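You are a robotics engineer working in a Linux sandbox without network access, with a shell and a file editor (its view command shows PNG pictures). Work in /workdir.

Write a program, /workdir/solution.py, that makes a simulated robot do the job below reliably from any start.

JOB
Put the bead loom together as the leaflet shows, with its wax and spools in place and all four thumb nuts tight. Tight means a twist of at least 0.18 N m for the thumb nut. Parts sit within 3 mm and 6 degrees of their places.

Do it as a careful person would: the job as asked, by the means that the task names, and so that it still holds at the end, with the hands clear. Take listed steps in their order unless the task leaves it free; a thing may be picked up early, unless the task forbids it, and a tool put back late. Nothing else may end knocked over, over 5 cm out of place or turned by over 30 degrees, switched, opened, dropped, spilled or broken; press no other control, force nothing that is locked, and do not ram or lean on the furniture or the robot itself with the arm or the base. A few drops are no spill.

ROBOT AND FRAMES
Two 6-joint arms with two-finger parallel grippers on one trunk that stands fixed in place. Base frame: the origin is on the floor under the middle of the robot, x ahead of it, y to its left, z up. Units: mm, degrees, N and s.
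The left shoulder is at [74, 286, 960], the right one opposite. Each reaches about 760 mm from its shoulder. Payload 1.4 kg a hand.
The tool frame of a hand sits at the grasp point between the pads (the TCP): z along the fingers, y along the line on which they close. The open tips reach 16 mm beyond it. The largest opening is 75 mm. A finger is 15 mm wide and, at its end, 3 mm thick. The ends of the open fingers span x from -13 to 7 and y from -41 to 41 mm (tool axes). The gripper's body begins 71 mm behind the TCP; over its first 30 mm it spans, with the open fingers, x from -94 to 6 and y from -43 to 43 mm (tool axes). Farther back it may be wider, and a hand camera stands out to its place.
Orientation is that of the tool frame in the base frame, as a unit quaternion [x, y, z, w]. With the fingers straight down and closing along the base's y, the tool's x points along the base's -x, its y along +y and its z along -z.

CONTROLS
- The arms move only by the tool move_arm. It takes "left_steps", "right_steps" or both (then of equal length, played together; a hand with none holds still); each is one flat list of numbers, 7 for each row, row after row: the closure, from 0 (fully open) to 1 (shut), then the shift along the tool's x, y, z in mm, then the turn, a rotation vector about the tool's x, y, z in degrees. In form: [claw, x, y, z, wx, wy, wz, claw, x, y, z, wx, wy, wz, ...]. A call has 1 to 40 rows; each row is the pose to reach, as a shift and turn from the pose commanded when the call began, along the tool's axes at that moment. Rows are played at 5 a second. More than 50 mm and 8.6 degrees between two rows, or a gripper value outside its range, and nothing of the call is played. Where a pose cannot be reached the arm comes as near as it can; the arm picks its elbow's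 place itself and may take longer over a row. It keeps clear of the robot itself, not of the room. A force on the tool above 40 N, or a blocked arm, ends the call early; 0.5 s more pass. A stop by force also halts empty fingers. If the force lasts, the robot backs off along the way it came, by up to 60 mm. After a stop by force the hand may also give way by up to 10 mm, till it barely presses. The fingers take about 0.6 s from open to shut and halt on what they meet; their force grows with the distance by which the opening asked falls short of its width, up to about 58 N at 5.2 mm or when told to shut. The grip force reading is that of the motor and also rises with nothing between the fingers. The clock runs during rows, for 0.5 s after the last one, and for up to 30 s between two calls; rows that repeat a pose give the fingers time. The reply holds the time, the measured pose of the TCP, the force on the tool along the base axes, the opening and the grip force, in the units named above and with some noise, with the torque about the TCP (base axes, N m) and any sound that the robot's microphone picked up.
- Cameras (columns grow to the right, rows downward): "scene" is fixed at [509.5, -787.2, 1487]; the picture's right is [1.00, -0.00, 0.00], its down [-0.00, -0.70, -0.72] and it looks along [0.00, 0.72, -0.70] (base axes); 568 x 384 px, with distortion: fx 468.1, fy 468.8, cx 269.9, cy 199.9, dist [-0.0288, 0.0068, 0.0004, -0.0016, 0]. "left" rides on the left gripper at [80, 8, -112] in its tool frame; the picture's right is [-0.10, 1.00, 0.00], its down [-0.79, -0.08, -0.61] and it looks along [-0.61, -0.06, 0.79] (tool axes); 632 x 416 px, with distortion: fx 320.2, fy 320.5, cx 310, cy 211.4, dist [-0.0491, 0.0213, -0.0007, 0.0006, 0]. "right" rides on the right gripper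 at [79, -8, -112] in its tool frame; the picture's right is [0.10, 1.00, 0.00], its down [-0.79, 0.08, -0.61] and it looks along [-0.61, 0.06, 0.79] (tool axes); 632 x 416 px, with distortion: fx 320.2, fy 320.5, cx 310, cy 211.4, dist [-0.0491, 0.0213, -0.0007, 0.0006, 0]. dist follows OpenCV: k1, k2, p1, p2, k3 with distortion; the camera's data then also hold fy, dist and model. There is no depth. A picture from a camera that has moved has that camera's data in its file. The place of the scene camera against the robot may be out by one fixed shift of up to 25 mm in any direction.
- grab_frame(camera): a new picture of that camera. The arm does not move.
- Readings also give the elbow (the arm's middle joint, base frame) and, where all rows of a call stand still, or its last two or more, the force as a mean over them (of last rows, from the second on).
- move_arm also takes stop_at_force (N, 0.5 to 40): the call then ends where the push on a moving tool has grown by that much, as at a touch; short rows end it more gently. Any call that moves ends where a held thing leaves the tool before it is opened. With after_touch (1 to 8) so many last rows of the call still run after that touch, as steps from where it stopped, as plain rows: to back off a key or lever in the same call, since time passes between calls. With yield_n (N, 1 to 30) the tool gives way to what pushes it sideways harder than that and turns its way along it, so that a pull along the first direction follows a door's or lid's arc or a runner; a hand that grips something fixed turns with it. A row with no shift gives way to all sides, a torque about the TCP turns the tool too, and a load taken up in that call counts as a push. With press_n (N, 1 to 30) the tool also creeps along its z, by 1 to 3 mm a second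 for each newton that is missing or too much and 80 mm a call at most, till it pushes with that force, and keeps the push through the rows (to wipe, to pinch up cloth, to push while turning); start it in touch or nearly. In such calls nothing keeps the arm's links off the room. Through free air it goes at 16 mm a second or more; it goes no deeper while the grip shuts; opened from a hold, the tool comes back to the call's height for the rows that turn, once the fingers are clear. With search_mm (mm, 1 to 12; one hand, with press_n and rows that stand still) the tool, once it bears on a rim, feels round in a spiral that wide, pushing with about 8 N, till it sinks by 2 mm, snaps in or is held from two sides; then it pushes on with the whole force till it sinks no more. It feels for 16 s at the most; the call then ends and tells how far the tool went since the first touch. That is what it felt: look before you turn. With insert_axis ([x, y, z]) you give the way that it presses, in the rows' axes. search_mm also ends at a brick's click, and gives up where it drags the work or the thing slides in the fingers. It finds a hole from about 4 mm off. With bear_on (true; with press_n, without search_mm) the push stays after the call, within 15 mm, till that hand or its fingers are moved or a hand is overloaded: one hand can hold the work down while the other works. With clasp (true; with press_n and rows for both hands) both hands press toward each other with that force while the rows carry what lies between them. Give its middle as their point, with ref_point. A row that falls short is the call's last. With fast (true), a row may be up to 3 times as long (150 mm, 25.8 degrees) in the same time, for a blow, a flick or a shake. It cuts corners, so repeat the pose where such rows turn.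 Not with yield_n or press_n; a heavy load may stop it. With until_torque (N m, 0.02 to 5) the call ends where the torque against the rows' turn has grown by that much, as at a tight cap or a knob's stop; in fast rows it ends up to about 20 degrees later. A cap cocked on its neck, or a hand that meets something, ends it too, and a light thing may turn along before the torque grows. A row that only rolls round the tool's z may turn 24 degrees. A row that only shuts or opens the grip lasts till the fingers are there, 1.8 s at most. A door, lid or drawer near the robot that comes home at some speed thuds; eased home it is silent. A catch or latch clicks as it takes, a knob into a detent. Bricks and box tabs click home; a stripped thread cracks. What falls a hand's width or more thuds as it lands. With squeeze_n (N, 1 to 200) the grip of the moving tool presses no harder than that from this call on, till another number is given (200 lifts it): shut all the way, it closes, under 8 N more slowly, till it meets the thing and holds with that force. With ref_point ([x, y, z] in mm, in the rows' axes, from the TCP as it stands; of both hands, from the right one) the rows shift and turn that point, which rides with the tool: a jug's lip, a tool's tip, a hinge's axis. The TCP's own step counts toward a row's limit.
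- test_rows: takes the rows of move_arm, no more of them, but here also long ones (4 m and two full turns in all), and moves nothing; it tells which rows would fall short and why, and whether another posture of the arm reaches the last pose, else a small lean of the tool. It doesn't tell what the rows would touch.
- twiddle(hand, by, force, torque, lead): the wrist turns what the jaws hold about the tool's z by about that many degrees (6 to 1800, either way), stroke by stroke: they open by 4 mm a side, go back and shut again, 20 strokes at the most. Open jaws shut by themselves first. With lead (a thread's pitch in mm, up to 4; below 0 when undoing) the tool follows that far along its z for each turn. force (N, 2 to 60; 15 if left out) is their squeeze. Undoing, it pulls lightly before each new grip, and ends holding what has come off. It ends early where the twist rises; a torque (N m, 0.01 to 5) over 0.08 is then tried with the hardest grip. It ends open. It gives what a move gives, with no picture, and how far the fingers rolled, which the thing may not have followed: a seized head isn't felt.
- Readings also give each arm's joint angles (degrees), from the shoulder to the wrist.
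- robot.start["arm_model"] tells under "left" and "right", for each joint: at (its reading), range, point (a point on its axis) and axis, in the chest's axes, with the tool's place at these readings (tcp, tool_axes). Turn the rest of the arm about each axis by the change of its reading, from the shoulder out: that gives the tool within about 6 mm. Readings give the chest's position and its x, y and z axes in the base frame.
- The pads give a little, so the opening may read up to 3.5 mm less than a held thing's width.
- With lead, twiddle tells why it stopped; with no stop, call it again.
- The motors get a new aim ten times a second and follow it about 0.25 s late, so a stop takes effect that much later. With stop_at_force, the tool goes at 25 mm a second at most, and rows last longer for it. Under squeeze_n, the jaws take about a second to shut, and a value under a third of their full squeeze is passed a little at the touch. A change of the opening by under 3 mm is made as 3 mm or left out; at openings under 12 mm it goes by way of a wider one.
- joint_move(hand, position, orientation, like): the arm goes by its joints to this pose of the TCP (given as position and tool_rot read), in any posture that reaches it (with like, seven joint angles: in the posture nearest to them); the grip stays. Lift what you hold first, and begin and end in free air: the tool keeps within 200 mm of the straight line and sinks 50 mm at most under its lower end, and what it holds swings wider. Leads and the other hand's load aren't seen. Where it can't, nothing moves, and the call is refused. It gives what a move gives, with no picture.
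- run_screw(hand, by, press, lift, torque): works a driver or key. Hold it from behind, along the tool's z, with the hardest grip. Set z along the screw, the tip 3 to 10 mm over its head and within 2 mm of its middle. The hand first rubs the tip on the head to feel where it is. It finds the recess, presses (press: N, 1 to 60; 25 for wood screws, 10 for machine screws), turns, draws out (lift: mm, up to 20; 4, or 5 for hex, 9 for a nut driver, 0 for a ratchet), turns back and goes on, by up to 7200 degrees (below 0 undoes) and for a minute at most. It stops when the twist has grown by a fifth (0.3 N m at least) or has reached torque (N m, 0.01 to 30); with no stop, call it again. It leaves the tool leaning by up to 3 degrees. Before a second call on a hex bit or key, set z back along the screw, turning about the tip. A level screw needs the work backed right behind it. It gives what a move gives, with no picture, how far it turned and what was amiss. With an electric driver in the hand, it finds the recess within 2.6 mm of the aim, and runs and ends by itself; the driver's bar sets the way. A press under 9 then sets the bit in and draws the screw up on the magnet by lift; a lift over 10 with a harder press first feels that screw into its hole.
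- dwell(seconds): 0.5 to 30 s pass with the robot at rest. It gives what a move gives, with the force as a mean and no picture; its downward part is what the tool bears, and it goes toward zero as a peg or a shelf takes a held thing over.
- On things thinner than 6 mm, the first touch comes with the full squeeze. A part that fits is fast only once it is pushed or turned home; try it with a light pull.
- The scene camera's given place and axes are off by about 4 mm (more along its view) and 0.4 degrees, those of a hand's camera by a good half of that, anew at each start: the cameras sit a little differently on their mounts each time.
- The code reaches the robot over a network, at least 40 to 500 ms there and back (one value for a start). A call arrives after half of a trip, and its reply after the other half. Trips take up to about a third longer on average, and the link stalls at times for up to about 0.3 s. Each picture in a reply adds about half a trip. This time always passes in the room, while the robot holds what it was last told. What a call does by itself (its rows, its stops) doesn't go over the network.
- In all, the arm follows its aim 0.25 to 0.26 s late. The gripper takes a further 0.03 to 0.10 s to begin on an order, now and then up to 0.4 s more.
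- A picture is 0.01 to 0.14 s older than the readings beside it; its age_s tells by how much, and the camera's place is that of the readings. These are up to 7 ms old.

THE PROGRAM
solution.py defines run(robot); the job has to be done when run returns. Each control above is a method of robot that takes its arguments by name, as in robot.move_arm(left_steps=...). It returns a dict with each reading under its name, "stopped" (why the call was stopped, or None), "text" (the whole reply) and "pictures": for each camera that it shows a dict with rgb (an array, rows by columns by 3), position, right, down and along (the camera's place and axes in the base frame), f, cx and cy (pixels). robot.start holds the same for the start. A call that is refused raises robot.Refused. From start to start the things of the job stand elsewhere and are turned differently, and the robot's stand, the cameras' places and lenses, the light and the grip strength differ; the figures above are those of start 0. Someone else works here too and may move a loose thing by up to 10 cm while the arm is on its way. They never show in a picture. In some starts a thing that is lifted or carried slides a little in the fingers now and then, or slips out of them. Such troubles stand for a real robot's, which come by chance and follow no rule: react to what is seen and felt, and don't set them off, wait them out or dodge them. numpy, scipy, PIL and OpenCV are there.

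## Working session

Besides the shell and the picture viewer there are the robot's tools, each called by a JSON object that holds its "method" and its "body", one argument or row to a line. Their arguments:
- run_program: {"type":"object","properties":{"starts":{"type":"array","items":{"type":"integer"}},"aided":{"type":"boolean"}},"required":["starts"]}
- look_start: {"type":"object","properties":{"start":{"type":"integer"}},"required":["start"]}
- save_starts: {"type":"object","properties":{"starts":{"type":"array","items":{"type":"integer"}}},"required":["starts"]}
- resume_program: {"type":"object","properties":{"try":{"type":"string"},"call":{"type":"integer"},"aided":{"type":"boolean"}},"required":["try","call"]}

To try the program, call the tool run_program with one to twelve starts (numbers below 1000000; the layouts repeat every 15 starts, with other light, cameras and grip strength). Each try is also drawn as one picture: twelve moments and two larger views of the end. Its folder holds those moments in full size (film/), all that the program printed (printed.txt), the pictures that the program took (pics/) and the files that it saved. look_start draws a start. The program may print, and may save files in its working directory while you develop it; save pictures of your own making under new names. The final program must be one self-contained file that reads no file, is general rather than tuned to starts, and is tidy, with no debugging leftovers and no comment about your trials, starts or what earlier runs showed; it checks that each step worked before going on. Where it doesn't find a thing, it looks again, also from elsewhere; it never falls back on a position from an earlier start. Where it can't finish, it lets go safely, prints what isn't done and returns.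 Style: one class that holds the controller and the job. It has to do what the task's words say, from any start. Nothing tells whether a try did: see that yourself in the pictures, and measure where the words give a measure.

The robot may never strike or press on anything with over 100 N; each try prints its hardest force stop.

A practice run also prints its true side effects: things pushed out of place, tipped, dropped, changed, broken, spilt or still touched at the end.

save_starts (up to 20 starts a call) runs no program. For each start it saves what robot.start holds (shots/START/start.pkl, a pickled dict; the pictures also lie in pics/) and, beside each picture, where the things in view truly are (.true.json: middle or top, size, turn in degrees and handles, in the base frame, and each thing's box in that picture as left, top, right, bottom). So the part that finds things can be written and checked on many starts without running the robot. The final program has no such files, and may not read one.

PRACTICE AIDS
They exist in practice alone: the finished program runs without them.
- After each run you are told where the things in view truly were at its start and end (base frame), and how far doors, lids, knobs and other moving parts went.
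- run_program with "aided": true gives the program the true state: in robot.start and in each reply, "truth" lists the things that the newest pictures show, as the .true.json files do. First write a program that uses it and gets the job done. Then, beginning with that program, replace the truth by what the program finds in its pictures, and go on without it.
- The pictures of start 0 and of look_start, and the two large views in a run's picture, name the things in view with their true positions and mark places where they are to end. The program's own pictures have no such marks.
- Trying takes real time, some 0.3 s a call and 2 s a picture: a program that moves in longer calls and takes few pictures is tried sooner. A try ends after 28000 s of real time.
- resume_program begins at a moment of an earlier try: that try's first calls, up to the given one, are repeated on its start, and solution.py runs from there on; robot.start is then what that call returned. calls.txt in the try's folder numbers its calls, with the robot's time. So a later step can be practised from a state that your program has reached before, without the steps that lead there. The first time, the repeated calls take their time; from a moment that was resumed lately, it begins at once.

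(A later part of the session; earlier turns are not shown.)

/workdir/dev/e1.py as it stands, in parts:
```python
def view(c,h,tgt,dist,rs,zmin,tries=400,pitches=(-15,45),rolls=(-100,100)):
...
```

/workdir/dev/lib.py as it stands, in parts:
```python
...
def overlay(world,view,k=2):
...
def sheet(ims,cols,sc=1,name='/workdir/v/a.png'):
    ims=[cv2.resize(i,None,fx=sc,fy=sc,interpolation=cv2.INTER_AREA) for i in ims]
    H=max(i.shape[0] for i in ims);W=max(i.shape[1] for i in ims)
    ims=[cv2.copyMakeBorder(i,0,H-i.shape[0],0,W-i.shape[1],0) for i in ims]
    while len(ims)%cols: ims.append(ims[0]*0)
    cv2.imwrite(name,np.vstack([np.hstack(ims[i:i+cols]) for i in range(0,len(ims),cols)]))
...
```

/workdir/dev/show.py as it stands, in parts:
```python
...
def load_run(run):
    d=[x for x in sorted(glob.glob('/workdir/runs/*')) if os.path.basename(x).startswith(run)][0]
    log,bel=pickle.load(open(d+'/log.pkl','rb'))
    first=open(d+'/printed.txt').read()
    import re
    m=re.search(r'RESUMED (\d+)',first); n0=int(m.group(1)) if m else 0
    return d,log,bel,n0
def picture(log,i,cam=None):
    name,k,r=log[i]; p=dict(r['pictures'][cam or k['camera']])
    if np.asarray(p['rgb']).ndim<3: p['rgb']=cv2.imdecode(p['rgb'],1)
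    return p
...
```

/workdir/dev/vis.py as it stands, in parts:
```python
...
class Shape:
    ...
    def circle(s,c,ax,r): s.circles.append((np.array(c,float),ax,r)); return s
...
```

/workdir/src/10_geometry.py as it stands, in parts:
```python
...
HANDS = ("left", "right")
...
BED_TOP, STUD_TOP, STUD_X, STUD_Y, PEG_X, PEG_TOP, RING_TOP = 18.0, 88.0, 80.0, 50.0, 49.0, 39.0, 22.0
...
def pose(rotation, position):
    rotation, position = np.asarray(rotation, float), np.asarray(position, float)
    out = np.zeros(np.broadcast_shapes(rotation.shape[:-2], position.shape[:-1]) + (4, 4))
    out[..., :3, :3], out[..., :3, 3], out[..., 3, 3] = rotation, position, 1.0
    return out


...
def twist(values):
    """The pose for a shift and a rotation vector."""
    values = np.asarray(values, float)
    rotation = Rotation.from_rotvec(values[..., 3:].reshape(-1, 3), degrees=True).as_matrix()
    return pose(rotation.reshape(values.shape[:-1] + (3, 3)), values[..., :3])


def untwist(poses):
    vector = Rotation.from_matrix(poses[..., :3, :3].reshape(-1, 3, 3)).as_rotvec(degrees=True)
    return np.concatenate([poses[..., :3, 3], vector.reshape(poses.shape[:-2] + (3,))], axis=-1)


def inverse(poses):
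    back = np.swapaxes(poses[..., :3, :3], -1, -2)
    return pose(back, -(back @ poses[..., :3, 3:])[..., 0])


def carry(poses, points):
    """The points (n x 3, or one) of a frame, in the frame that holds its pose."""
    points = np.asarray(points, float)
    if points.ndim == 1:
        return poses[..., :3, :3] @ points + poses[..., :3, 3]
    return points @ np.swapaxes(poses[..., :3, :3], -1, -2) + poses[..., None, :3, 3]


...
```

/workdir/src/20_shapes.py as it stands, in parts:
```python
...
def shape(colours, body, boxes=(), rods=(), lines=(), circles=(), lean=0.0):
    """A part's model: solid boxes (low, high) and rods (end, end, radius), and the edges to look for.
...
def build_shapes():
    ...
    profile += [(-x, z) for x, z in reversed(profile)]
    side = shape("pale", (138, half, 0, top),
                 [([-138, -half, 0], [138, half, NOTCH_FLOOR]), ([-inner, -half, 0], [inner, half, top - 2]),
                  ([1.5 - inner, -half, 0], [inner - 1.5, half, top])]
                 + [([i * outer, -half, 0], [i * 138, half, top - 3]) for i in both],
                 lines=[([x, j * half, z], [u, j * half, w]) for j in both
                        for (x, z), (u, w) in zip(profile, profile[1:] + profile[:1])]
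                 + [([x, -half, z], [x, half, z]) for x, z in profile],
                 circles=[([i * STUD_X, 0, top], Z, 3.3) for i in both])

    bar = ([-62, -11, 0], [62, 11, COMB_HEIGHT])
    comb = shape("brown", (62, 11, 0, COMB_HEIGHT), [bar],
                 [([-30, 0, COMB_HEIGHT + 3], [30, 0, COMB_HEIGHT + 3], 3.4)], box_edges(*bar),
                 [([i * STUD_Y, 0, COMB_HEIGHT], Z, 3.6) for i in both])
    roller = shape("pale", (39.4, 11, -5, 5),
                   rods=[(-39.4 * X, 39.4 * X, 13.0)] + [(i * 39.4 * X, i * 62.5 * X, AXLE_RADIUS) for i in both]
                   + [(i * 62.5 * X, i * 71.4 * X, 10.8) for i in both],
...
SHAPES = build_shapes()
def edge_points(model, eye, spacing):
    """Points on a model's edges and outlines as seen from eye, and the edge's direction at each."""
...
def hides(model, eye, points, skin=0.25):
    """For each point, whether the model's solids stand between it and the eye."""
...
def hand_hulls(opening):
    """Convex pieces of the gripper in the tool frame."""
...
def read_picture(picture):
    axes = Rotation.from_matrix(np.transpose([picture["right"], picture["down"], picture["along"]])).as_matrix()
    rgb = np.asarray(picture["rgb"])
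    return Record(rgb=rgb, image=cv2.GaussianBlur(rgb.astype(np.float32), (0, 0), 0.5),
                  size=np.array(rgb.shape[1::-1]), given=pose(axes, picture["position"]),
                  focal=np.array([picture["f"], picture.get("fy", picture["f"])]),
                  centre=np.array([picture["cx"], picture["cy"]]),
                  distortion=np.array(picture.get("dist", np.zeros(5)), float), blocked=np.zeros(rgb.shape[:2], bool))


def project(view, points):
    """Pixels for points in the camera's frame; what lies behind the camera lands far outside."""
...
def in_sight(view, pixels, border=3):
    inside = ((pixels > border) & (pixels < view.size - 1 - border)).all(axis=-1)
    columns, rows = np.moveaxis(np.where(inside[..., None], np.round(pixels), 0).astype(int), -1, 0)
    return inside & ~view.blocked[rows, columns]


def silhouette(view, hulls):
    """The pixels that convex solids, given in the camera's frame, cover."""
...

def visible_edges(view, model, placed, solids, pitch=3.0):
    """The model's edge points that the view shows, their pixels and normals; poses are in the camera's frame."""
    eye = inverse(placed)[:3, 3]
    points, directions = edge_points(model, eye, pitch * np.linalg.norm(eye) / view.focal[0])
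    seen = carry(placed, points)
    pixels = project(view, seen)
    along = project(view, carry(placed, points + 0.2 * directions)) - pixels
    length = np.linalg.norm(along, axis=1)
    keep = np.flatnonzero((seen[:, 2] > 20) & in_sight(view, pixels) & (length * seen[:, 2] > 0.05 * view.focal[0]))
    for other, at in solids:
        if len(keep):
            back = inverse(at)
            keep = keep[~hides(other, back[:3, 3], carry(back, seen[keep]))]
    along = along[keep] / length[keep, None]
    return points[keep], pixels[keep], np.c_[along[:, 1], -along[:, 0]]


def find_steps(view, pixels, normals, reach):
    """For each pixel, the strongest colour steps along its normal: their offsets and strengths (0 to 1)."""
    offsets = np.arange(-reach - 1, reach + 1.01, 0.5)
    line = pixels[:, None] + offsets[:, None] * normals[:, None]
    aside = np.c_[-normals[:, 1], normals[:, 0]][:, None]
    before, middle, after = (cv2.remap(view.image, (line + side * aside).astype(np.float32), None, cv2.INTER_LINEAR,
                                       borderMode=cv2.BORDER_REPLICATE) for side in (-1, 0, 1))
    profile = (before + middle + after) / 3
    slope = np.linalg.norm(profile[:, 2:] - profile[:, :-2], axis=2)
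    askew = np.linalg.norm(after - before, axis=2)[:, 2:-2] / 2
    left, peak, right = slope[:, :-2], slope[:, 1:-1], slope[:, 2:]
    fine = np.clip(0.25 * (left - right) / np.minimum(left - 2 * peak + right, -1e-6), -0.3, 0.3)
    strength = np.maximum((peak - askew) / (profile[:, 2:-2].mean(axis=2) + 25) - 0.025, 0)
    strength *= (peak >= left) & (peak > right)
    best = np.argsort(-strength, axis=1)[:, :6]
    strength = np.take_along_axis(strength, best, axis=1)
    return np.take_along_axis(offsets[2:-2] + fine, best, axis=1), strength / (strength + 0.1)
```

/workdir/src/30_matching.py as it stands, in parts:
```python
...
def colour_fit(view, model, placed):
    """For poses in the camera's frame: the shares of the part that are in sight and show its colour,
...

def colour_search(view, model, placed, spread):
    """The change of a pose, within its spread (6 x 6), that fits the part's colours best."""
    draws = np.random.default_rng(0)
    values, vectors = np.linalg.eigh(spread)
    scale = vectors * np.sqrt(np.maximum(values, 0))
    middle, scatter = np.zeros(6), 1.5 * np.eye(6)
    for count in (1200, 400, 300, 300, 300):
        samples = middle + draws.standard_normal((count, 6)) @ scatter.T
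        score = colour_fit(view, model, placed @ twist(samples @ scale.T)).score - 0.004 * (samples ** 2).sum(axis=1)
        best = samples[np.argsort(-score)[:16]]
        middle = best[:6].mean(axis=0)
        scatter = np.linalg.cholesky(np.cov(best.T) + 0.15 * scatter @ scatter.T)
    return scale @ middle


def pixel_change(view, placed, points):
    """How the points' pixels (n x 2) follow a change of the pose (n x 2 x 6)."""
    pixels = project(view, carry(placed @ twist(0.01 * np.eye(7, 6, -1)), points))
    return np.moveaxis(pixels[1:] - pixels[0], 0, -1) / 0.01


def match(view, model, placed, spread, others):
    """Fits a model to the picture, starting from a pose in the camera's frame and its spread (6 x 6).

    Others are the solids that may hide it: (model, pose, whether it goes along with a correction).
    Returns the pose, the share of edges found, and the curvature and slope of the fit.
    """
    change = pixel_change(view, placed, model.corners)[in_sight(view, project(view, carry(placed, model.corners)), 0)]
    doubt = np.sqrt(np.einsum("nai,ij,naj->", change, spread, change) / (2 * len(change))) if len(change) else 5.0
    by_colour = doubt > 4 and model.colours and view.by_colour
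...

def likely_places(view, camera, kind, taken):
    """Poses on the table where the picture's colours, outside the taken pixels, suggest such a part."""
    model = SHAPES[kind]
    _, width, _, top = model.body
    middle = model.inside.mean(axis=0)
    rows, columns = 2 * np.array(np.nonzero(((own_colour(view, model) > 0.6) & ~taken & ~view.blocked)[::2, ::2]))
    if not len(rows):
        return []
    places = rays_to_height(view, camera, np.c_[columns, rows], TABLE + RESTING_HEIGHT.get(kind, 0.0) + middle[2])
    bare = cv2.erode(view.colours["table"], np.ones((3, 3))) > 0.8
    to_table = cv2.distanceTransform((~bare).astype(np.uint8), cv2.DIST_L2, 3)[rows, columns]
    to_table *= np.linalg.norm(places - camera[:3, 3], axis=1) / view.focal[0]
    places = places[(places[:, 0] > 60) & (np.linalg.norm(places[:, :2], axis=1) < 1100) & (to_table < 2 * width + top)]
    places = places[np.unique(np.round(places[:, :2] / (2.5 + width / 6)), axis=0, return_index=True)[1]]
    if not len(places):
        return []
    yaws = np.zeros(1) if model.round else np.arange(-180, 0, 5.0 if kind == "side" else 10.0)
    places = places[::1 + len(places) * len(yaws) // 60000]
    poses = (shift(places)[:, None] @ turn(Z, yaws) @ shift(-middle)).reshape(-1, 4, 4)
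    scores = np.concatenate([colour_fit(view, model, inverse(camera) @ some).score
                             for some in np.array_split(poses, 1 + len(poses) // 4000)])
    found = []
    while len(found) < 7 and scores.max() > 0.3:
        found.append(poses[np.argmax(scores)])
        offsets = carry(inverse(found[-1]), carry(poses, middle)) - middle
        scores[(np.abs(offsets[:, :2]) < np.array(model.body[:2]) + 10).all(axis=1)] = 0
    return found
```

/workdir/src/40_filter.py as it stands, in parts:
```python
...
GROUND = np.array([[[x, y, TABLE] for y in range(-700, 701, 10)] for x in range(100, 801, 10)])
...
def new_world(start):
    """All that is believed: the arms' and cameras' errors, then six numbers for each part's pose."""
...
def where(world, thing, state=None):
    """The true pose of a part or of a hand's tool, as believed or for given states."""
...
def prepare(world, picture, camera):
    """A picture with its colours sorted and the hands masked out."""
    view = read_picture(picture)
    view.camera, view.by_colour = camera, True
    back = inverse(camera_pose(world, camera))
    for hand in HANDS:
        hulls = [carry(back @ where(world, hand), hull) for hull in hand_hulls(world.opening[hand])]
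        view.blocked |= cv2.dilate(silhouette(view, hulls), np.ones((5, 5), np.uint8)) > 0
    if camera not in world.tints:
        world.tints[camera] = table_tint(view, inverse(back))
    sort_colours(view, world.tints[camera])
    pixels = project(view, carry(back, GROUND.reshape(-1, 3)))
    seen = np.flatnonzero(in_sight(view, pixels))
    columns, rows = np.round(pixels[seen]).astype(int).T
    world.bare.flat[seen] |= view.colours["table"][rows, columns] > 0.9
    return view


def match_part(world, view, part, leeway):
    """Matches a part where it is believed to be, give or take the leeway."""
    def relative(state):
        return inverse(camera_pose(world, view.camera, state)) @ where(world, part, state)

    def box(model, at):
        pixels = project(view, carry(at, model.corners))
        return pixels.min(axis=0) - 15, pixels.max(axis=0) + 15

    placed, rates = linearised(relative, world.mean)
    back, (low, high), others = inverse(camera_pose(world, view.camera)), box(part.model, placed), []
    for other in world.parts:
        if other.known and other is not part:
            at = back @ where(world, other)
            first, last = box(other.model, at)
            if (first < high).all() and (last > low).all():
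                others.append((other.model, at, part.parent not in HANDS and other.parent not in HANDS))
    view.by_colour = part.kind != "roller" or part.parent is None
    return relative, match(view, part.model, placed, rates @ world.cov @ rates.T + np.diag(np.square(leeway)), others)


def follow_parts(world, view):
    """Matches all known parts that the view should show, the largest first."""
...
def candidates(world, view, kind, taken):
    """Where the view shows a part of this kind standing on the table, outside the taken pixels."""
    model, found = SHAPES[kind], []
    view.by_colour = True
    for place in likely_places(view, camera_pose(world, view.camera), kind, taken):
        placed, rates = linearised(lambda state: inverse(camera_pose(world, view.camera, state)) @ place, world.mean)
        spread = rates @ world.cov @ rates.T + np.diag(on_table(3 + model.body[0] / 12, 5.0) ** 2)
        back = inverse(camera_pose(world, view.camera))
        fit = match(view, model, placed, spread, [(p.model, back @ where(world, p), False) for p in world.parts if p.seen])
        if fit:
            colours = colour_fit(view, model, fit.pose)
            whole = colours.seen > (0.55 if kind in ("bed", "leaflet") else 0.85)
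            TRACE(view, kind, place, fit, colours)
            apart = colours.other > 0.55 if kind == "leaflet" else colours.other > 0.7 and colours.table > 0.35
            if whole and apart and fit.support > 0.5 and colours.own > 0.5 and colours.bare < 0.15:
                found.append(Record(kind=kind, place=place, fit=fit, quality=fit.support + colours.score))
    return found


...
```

View /workdir/v/a.png

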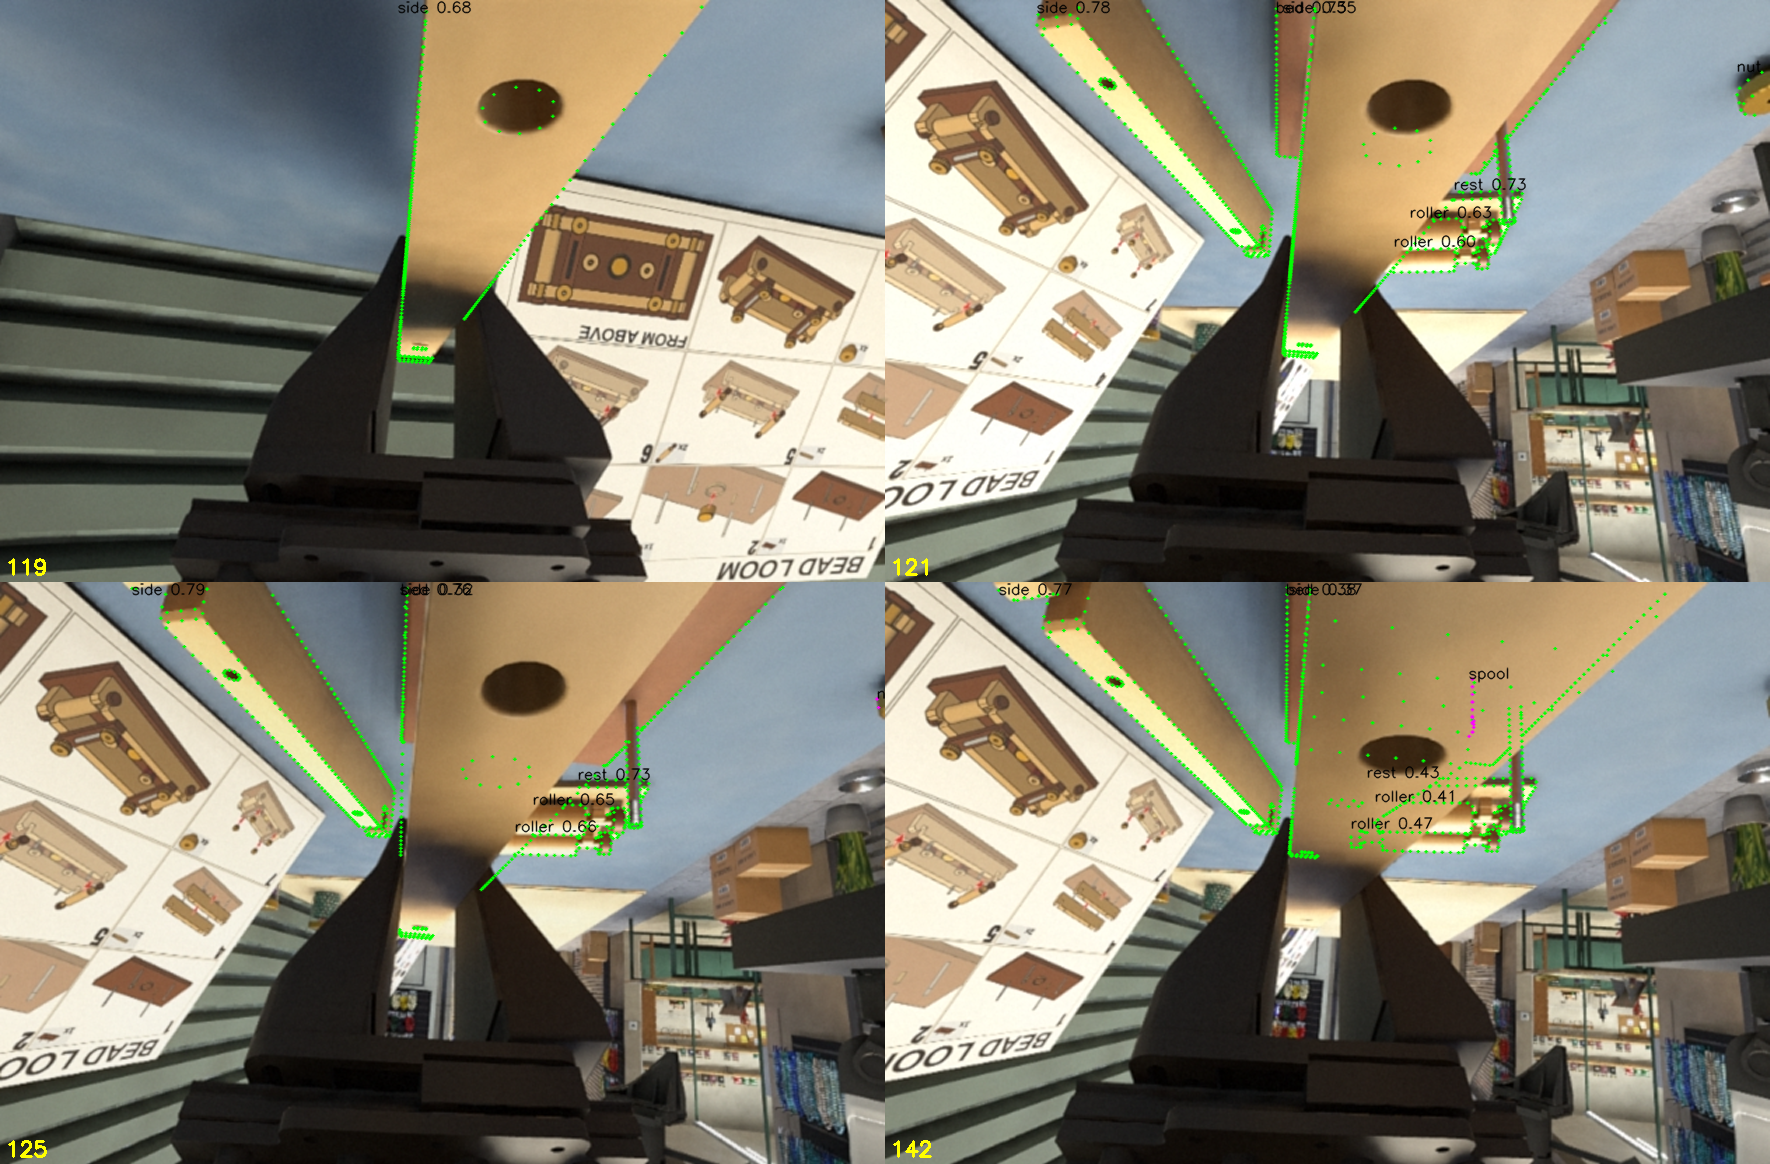

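```bash
cd /workdir && python3 - <<'EOF'
s=open('src/20_shapes.py').read()
a=s.index('def visible_edges'); b=s.index('def find_steps')
s=s[:a]+'''def visible_edges(view, model, placed, solids, pitch=3.0):
    """The model's edge points that the view shows, their pixels and normals; poses are in the camera's frame."""
    eye = inverse(placed)[:3, 3]
    nearest = np.linalg.norm(eye - np.clip(eye, model.corners.min(axis=0), model.corners.max(axis=0)))
    spacing = 0.8 * pitch * max(nearest, 40.0) / view.focal[0]
    points, directions = edge_points(model, eye, spacing)
    seen = carry(placed, points)
    pixels = project(view, seen)
    along = (project(view, carry(placed, points + 0.1 * directions)) - pixels) / 0.1
    length = np.linalg.norm(along, axis=1)
    keep = np.flatnonzero((seen[:, 2] > 20) & in_sight(view, pixels) & (length * seen[:, 2] > 0.15 * view.focal[0]))
    keep = keep[np.diff(np.floor(np.cumsum(length[keep]) * spacing / pitch), prepend=-1) > 0]
    for other, at in solids:
        if len(keep):
            back = inverse(at)
            keep = keep[~hides(other, back[:3, 3], carry(back, seen[keep]))]
    along = along[keep] / length[keep, None]
    return points[keep], pixels[keep], np.c_[along[:, 1], -along[:, 0]]


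def edge_maps(view, reach):
    """For six directions of the normal, how strong an edge lies within about that many pixels."""
    if reach not in view.edges:
        across, down = (cv2.Sobel(cv2.GaussianBlur(view.image, (0, 0), 0.8), -1, *order) / 8 for order in ((1, 0), (0, 1)))
        level, disc = view.image.mean(axis=2) + 25, cv2.getStructuringElement(cv2.MORPH_ELLIPSE, (2 * (reach // 2) + 1,) * 2)
        view.edges[reach] = []
        for cosine, sine in zip(np.cos(np.arange(6) * np.pi / 6).tolist(), np.sin(np.arange(6) * np.pi / 6).tolist()):
            square, askew = (np.linalg.norm(a * across + b * down, axis=2) for a, b in ((cosine, sine), (-sine, cosine)))
            strength = np.maximum((square - 2 * askew) / level - 0.015, 0)
            view.edges[reach].append(cv2.GaussianBlur(cv2.dilate(strength / (strength + 0.04), disc), (0, 0), reach / 2))
    return np.array(view.edges[reach])


'''+s[b:]
s=s.replace("distortion=np.array(picture.get(\"dist\", np.zeros(5)), float), blocked=np.zeros(rgb.shape[:2], bool))","distortion=np.array(picture.get(\"dist\", np.zeros(5)), float),\n                  blocked=np.zeros(rgb.shape[:2], bool), edges={})")
s=s.replace("circles=[([i * STUD_X, 0, top], Z, 3.3) for i in both])","circles=[([i * STUD_X, 0, top], Z, 3.8) for i in both])")
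open('src/20_shapes.py','w').write(s)

s=open('src/30_matching.py').read()
a=s.index('def colour_search'); b=s.index('def pixel_change')
s=s[:a]+'''def coarse_search(placed, spread, score):
    """The change of a pose, within its spread (6 x 6), that scores best; the score also takes the round (0 to 5)."""
    draws = np.random.default_rng(0)
    values, vectors = np.linalg.eigh(spread)
    scale = vectors * np.sqrt(np.maximum(values, 0))
    middle, scatter = np.zeros(6), 1.5 * np.eye(6)
    for number, count in enumerate((1200, 400, 300, 300, 300, 200)):
        samples = middle + draws.standard_normal((count, 6)) @ scatter.T
        best = samples[np.argsort(0.004 * (samples ** 2).sum(axis=1) - score(placed @ twist(samples @ scale.T), number))[:16]]
        middle = best[:6].mean(axis=0)
        scatter = np.linalg.cholesky(np.cov(best.T) + 0.15 * scatter @ scatter.T)
    return scale @ middle


def edge_search(view, model, placed, spread):
    """The change of a pose that lays the model's edges best on those of the picture."""
    points, _, normals = visible_edges(view, model, placed, [(model, placed)], 5.0)
    layers = np.round(np.arctan2(normals[:, 1], normals[:, 0]) * 6 / np.pi).astype(int) % 6

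    def score(poses, number):
        pixels = project(view, carry(poses, points))
        seen = in_sight(view, pixels, 1)
        columns, rows = np.moveaxis(np.where(seen[..., None], np.round(pixels), 0).astype(int), -1, 0)
        return np.where(seen, edge_maps(view, (12, 12, 5, 5, 2, 2)[number])[layers, rows, columns], 0.3).mean(axis=-1)

    return coarse_search(placed, spread, score) if len(points) else np.zeros(6)


'''+s[b:]
a=s.index('def match('); b=s.index('def likely_places')
s=s[:a]+'''def match(view, model, placed, spread, others, search=None):
    """Fits a model to the picture, starting from a pose in the camera's frame and its spread (6 x 6).

    Others are the solids that may hide it: (model, pose, whether it goes along with a correction).
    Where the spread is wide, a search by "colours" or by "edges" comes first.
    Returns the pose, the share of edges found, and the curvature and slope of the fit.
    """
    shown = visible_edges(view, model, placed, [], 12.0)[0]
    change = pixel_change(view, placed, shown if len(shown) else model.corners)
    doubt, offset = np.sqrt(np.einsum("nai,ij,naj->", change, spread, change) / (2 * len(change))), np.zeros(6)
    if doubt > 4 and search == "colours":
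        offset, doubt = coarse_search(placed, spread, lambda poses, _: colour_fit(view, model, poses).score), 3.0
    elif doubt > 3 and search == "edges":
        offset, doubt = edge_search(view, model, placed, spread), 2.5
    stiffness = np.linalg.inv(spread)
    for blur in np.geomspace(np.clip(doubt, 1.5, 5.0), 1.0, 3):
        guess = placed @ twist(offset)
        solids = [(other, guess @ inverse(placed) @ at if along else at) for other, at, along in others]
        points, pixels, normals = visible_edges(view, model, guess, [(model, guess)] + solids)
        if len(points) < 10:
            return None
        rates = np.einsum("na,nai->ni", normals, pixel_change(view, guess, points))
        coarseness = np.maximum(1.0, 0.35 * view.focal[0] / carry(guess, points)[:, 2])
        steps, strengths = find_steps(view, pixels, normals, np.ceil(2.5 * max(blur, coarseness.max())))
        worth, step = 1.2 / np.sqrt(len(points)) / (0.5 * coarseness) ** 2, np.zeros(6)
        for share in np.geomspace(1, 0.6, 5):
            width = share * np.maximum(blur, coarseness)[:, None]
            weights = strengths * np.exp(-0.5 * ((steps - (rates @ step)[:, None]) / width) ** 2)
            weights /= weights.sum(axis=1, keepdims=True) + 0.15
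            curvature = rates.T @ (rates * (worth * weights.sum(axis=1))[:, None])
            slope = rates.T @ (worth * (weights * steps).sum(axis=1))
            step = np.linalg.solve(curvature + stiffness, slope - stiffness @ offset)
        offset = untwist(twist(offset) @ twist(step))
    return Record(pose=placed @ twist(offset), support=weights.sum(axis=1).mean(), count=len(points),
                  curvature=curvature, slope=slope - curvature @ step)


'''+s[b:]
open('src/30_matching.py','w').write(s)

s=open('src/40_filter.py').read()
s=s.replace("    view.camera, view.by_colour = camera, True\n","    view.camera = camera\n")
s=s.replace("""    view.by_colour = part.kind != "roller" or part.parent is None
    return relative, match(view, part.model, placed, rates @ world.cov @ rates.T + np.diag(np.square(leeway)), others)""",
"""    search = "edges" if part.parent in HANDS or part.parent is world.rest else "colours"
    return relative, match(view, part.model, placed, rates @ world.cov @ rates.T + np.diag(np.square(leeway)), others, search)""")
s=s.replace("    view.by_colour = True\n","")
s=s.replace("""fit = match(view, model, placed, spread, [(p.model, back @ where(world, p), False) for p in world.parts if p.seen])""","""others = [(part.model, back @ where(world, part), False) for part in world.parts if part.seen]
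        fit = match(view, model, placed, spread, others, "colours")""")
open('src/40_filter.py','w').write(s)
EOF
cat > dev/h2.py <<'EOF'
# robustness of in-hand matching: perturb the prior, see whether it comes back
from show import *
d,log,bel,n0=load_run(sys.argv[1]); kind=sys.argv[2]; ref=int(sys.argv[3])-n0; ims=[]
def held_pose(i):
    cam,C,parts=bel[i]; return min([inverse(C)@p[1] for p in parts if p[0]==kind],key=lambda P:np.linalg.norm(P[:3,3]))
P0=held_pose(ref); rng=np.random.default_rng(1)
w=new_world(log[0][2]) if 'arm_model' in log[0][2] else None
for c in sys.argv[4].split(','):
    i=min(bel,key=lambda j:abs(j-(int(c)-n0)+.1)); cam=bel[i][0]; view=read_picture(picture(log,i,cam))
    op=[log[j][2][cam+'_grip_width'] for j in range(i) if cam+'_grip_width' in log[j][2]][-1]
    view.blocked|=cv2.dilate(silhouette(view,[carry(inverse(w.mounts[cam]),h) for h in hand_hulls(op)]),np.ones((5,5),np.uint8))>0
    base=match(view,SHAPES[kind],P0,np.diag(np.array([1,.5,1,1.5,1,1])**2),[],'edges'); print(c,'base %.2f/%d'%(base.support,base.count),untwist(inverse(P0)@base.pose))
    for sp in ([1.5,.3,1.5,.5,2,.5],[4,.3,4,.5,6,.5]):
        sp=np.array(sp); res=[]; t0=time.time()
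        for k in range(12):
            Q=base.pose@twist(sp*rng.standard_normal(6)); f=match(view,SHAPES[kind],Q,np.diag(sp**2),[],'edges')
            e=untwist(inverse(base.pose)@f.pose); res.append('%.1f/%.1f:%.2f'%(np.linalg.norm(e[:3]),np.linalg.norm(e[3:5]),f.support))
        print('   ',' '.join(res),'t %.2f'%((time.time()-t0)/12))
    im=cv2.resize(view.rgb[:,:,::-1],None,fx=1.4,fy=1.4); px=visible_edges(view,SHAPES[kind],base.pose,[(SHAPES[kind],base.pose)])[1]
    for u in px: cv2.circle(im,tuple(np.round(((u+.5)*1.4-.5)*16).astype(int)),14,(0,255,0),-1,cv2.LINE_AA,4)
    ims.append(im)
sheet(ims,2)
EOF
cd dev && python3 h2.py 012 side 119 119,121,125,142 && python3 h2.py 012 wax 23 23,28,34 && python3 h2.py 012 spool 54 54,60,72
```

```text
119 base 0.77/282 [-0.39 -0.06 -0.01  0.2  -0.03 -0.17]
    0.1/0.2:0.77 0.1/0.0:0.77 0.1/0.1:0.77 0.2/0.1:0.77 0.4/0.2:0.76 0.1/0.2:0.77 0.1/0.0:0.77 0.1/0.0:0.77 0.1/0.1:0.77 0.1/0.0:0.77 0.1/0.1:0.77 0.2/0.1:0.77 t 0.06
    0.0/0.2:0.77 2.8/0.2:0.60 0.1/0.1:0.77 10.3/10.5:0.71 0.1/0.0:0.77 0.0/0.2:0.77 0.0/0.0:0.77 7.0/0.2:0.62 10.5/16.5:0.64 0.2/0.1:0.77 0.1/0.1:0.77 0.1/0.2:0.77 t 0.06
121 base 0.74/284 [-1.04  0.6  -0.88  0.76  0.65 -0.23]
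    0.1/0.2:0.75 0.1/0.2:0.74 2.3/1.4:0.70 0.2/0.1:0.74 0.2/0.1:0.74 1.8/1.2:0.70 0.2/0.7:0.74 0.2/0.1:0.74 0.3/0.6:0.72 0.1/0.3:0.74 0.2/0.4:0.74 0.1/0.0:0.75 t 0.06
    2.1/1.3:0.69 0.2/0.1:0.75 0.1/0.2:0.74 0.1/0.2:0.74 1.9/12.6:0.79 0.2/0.1:0.74 0.1/0.1:0.74 0.1/0.2:0.74 1.4/4.5:0.38 2.3/1.5:0.67 0.1/0.2:0.74 0.1/0.2:0.74 t 0.05
125 base 0.75/283 [-1.07  0.48 -0.86  0.54  0.67 -0.13]
    0.3/0.2:0.75 0.1/0.2:0.75 0.2/0.1:0.75 0.1/0.1:0.75 0.2/0.1:0.74 0.3/0.1:0.75 0.2/0.1:0.74 0.1/0.2:0.74 0.2/0.1:0.74 0.2/0.2:0.74 0.2/0.2:0.75 0.1/0.1:0.75 t 0.06Traceback (most recent call last):
  File "/workdir/dev/h2.py", line 17, in <module>
    e=untwist(inverse(base.pose)@f.pose); res.append('%.1f/%.1f:%.2f'%(np.linalg.norm(e[:3]),np.linalg.norm(e[3:5]),f.support))
                                 ^^^^^^
AttributeError: 'NoneType' object has no attribute 'pose'
```

```bash
cd /workdir/dev && python3 show.py 012 2,4,6,10,12,14 0.95
```

```text
(no output)
```

View /workdir/v/a.png

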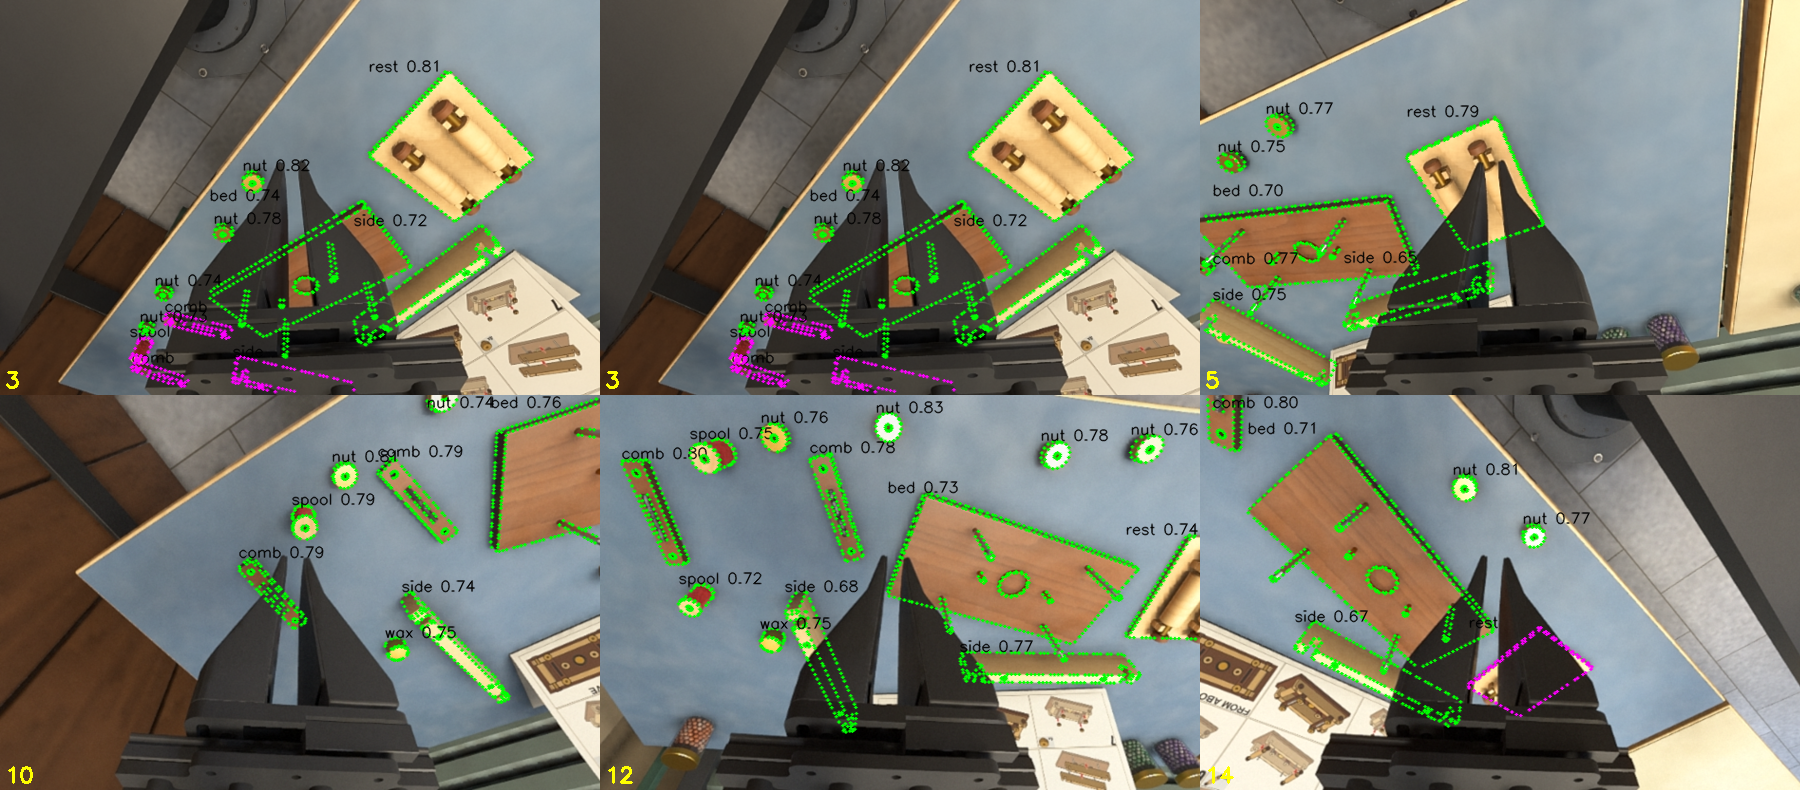

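```bash
cd /workdir/dev && grep -n CHECKPOINT ../runs/009_start13/printed.txt; cat > h3.py <<'EOF'
from lib import *
log=pickle.load(open('/workdir/runs/009_start13/log.pkl','rb'))
ims=[]
for name in sys.argv[1:]:
    w,aims,op,n=pickle.load(open(f'/workdir/runs/009_start13/ck_{name}.pkl','rb'))
    w.bare=np.zeros(GROUND.shape[:2],bool); w.bed,w.leaflet,w.rest=w.parts[:3]
    for p in w.parts: p.model=SHAPES[p.kind]
    i=n-101; pic=log[i][2]['pictures']['right']
    v=prepare(w,pic,'right'); follow_parts(w,v); print([(p.kind,round(p.fit.support,2)) for p in w.parts if p.fit])
    ims.append(overlay(w,v,2.8)[:900]); 
sheet(ims,1)
EOF
python3 h3.py roller1 comb3
```

```text
9:CHECKPOINT side0 call 115 t 171.2
26:CHECKPOINT roller1 call 138 t 202.0
43:CHECKPOINT roller2 call 161 t 229.7
60:CHECKPOINT comb3 call 184 t 257.6
75:CHECKPOINT comb4 call 205 t 283.2
82:CHECKPOINT nuts call 213 t 292.1
91:CHECKPOINT nut call 226 t 311.8
[('bed', np.float64(0.67)), ('leaflet', np.float64(0.68)), ('side', np.float64(0.71)), ('side', np.float64(0.74)), ('comb', np.float64(0.79)), ('comb', np.float64(0.69)), ('roller', np.float64(0.48)), ('spool', np.float64(0.75)), ('spool', np.float64(0.76)), ('wax', np.float64(0.64))]
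[('bed', np.float64(0.73)), ('leaflet', np.float64(0.73)), ('side', np.float64(0.74)), ('side', np.float64(0.69)), ('comb', np.float64(0.7)), ('comb', np.float64(0.78)), ('roller', np.float64(0.73)), ('roller', np.float64(0.72)), ('spool', np.float64(0.76)), ('spool', np.float64(0.74)), ('wax', np.float64(0.68))]
```

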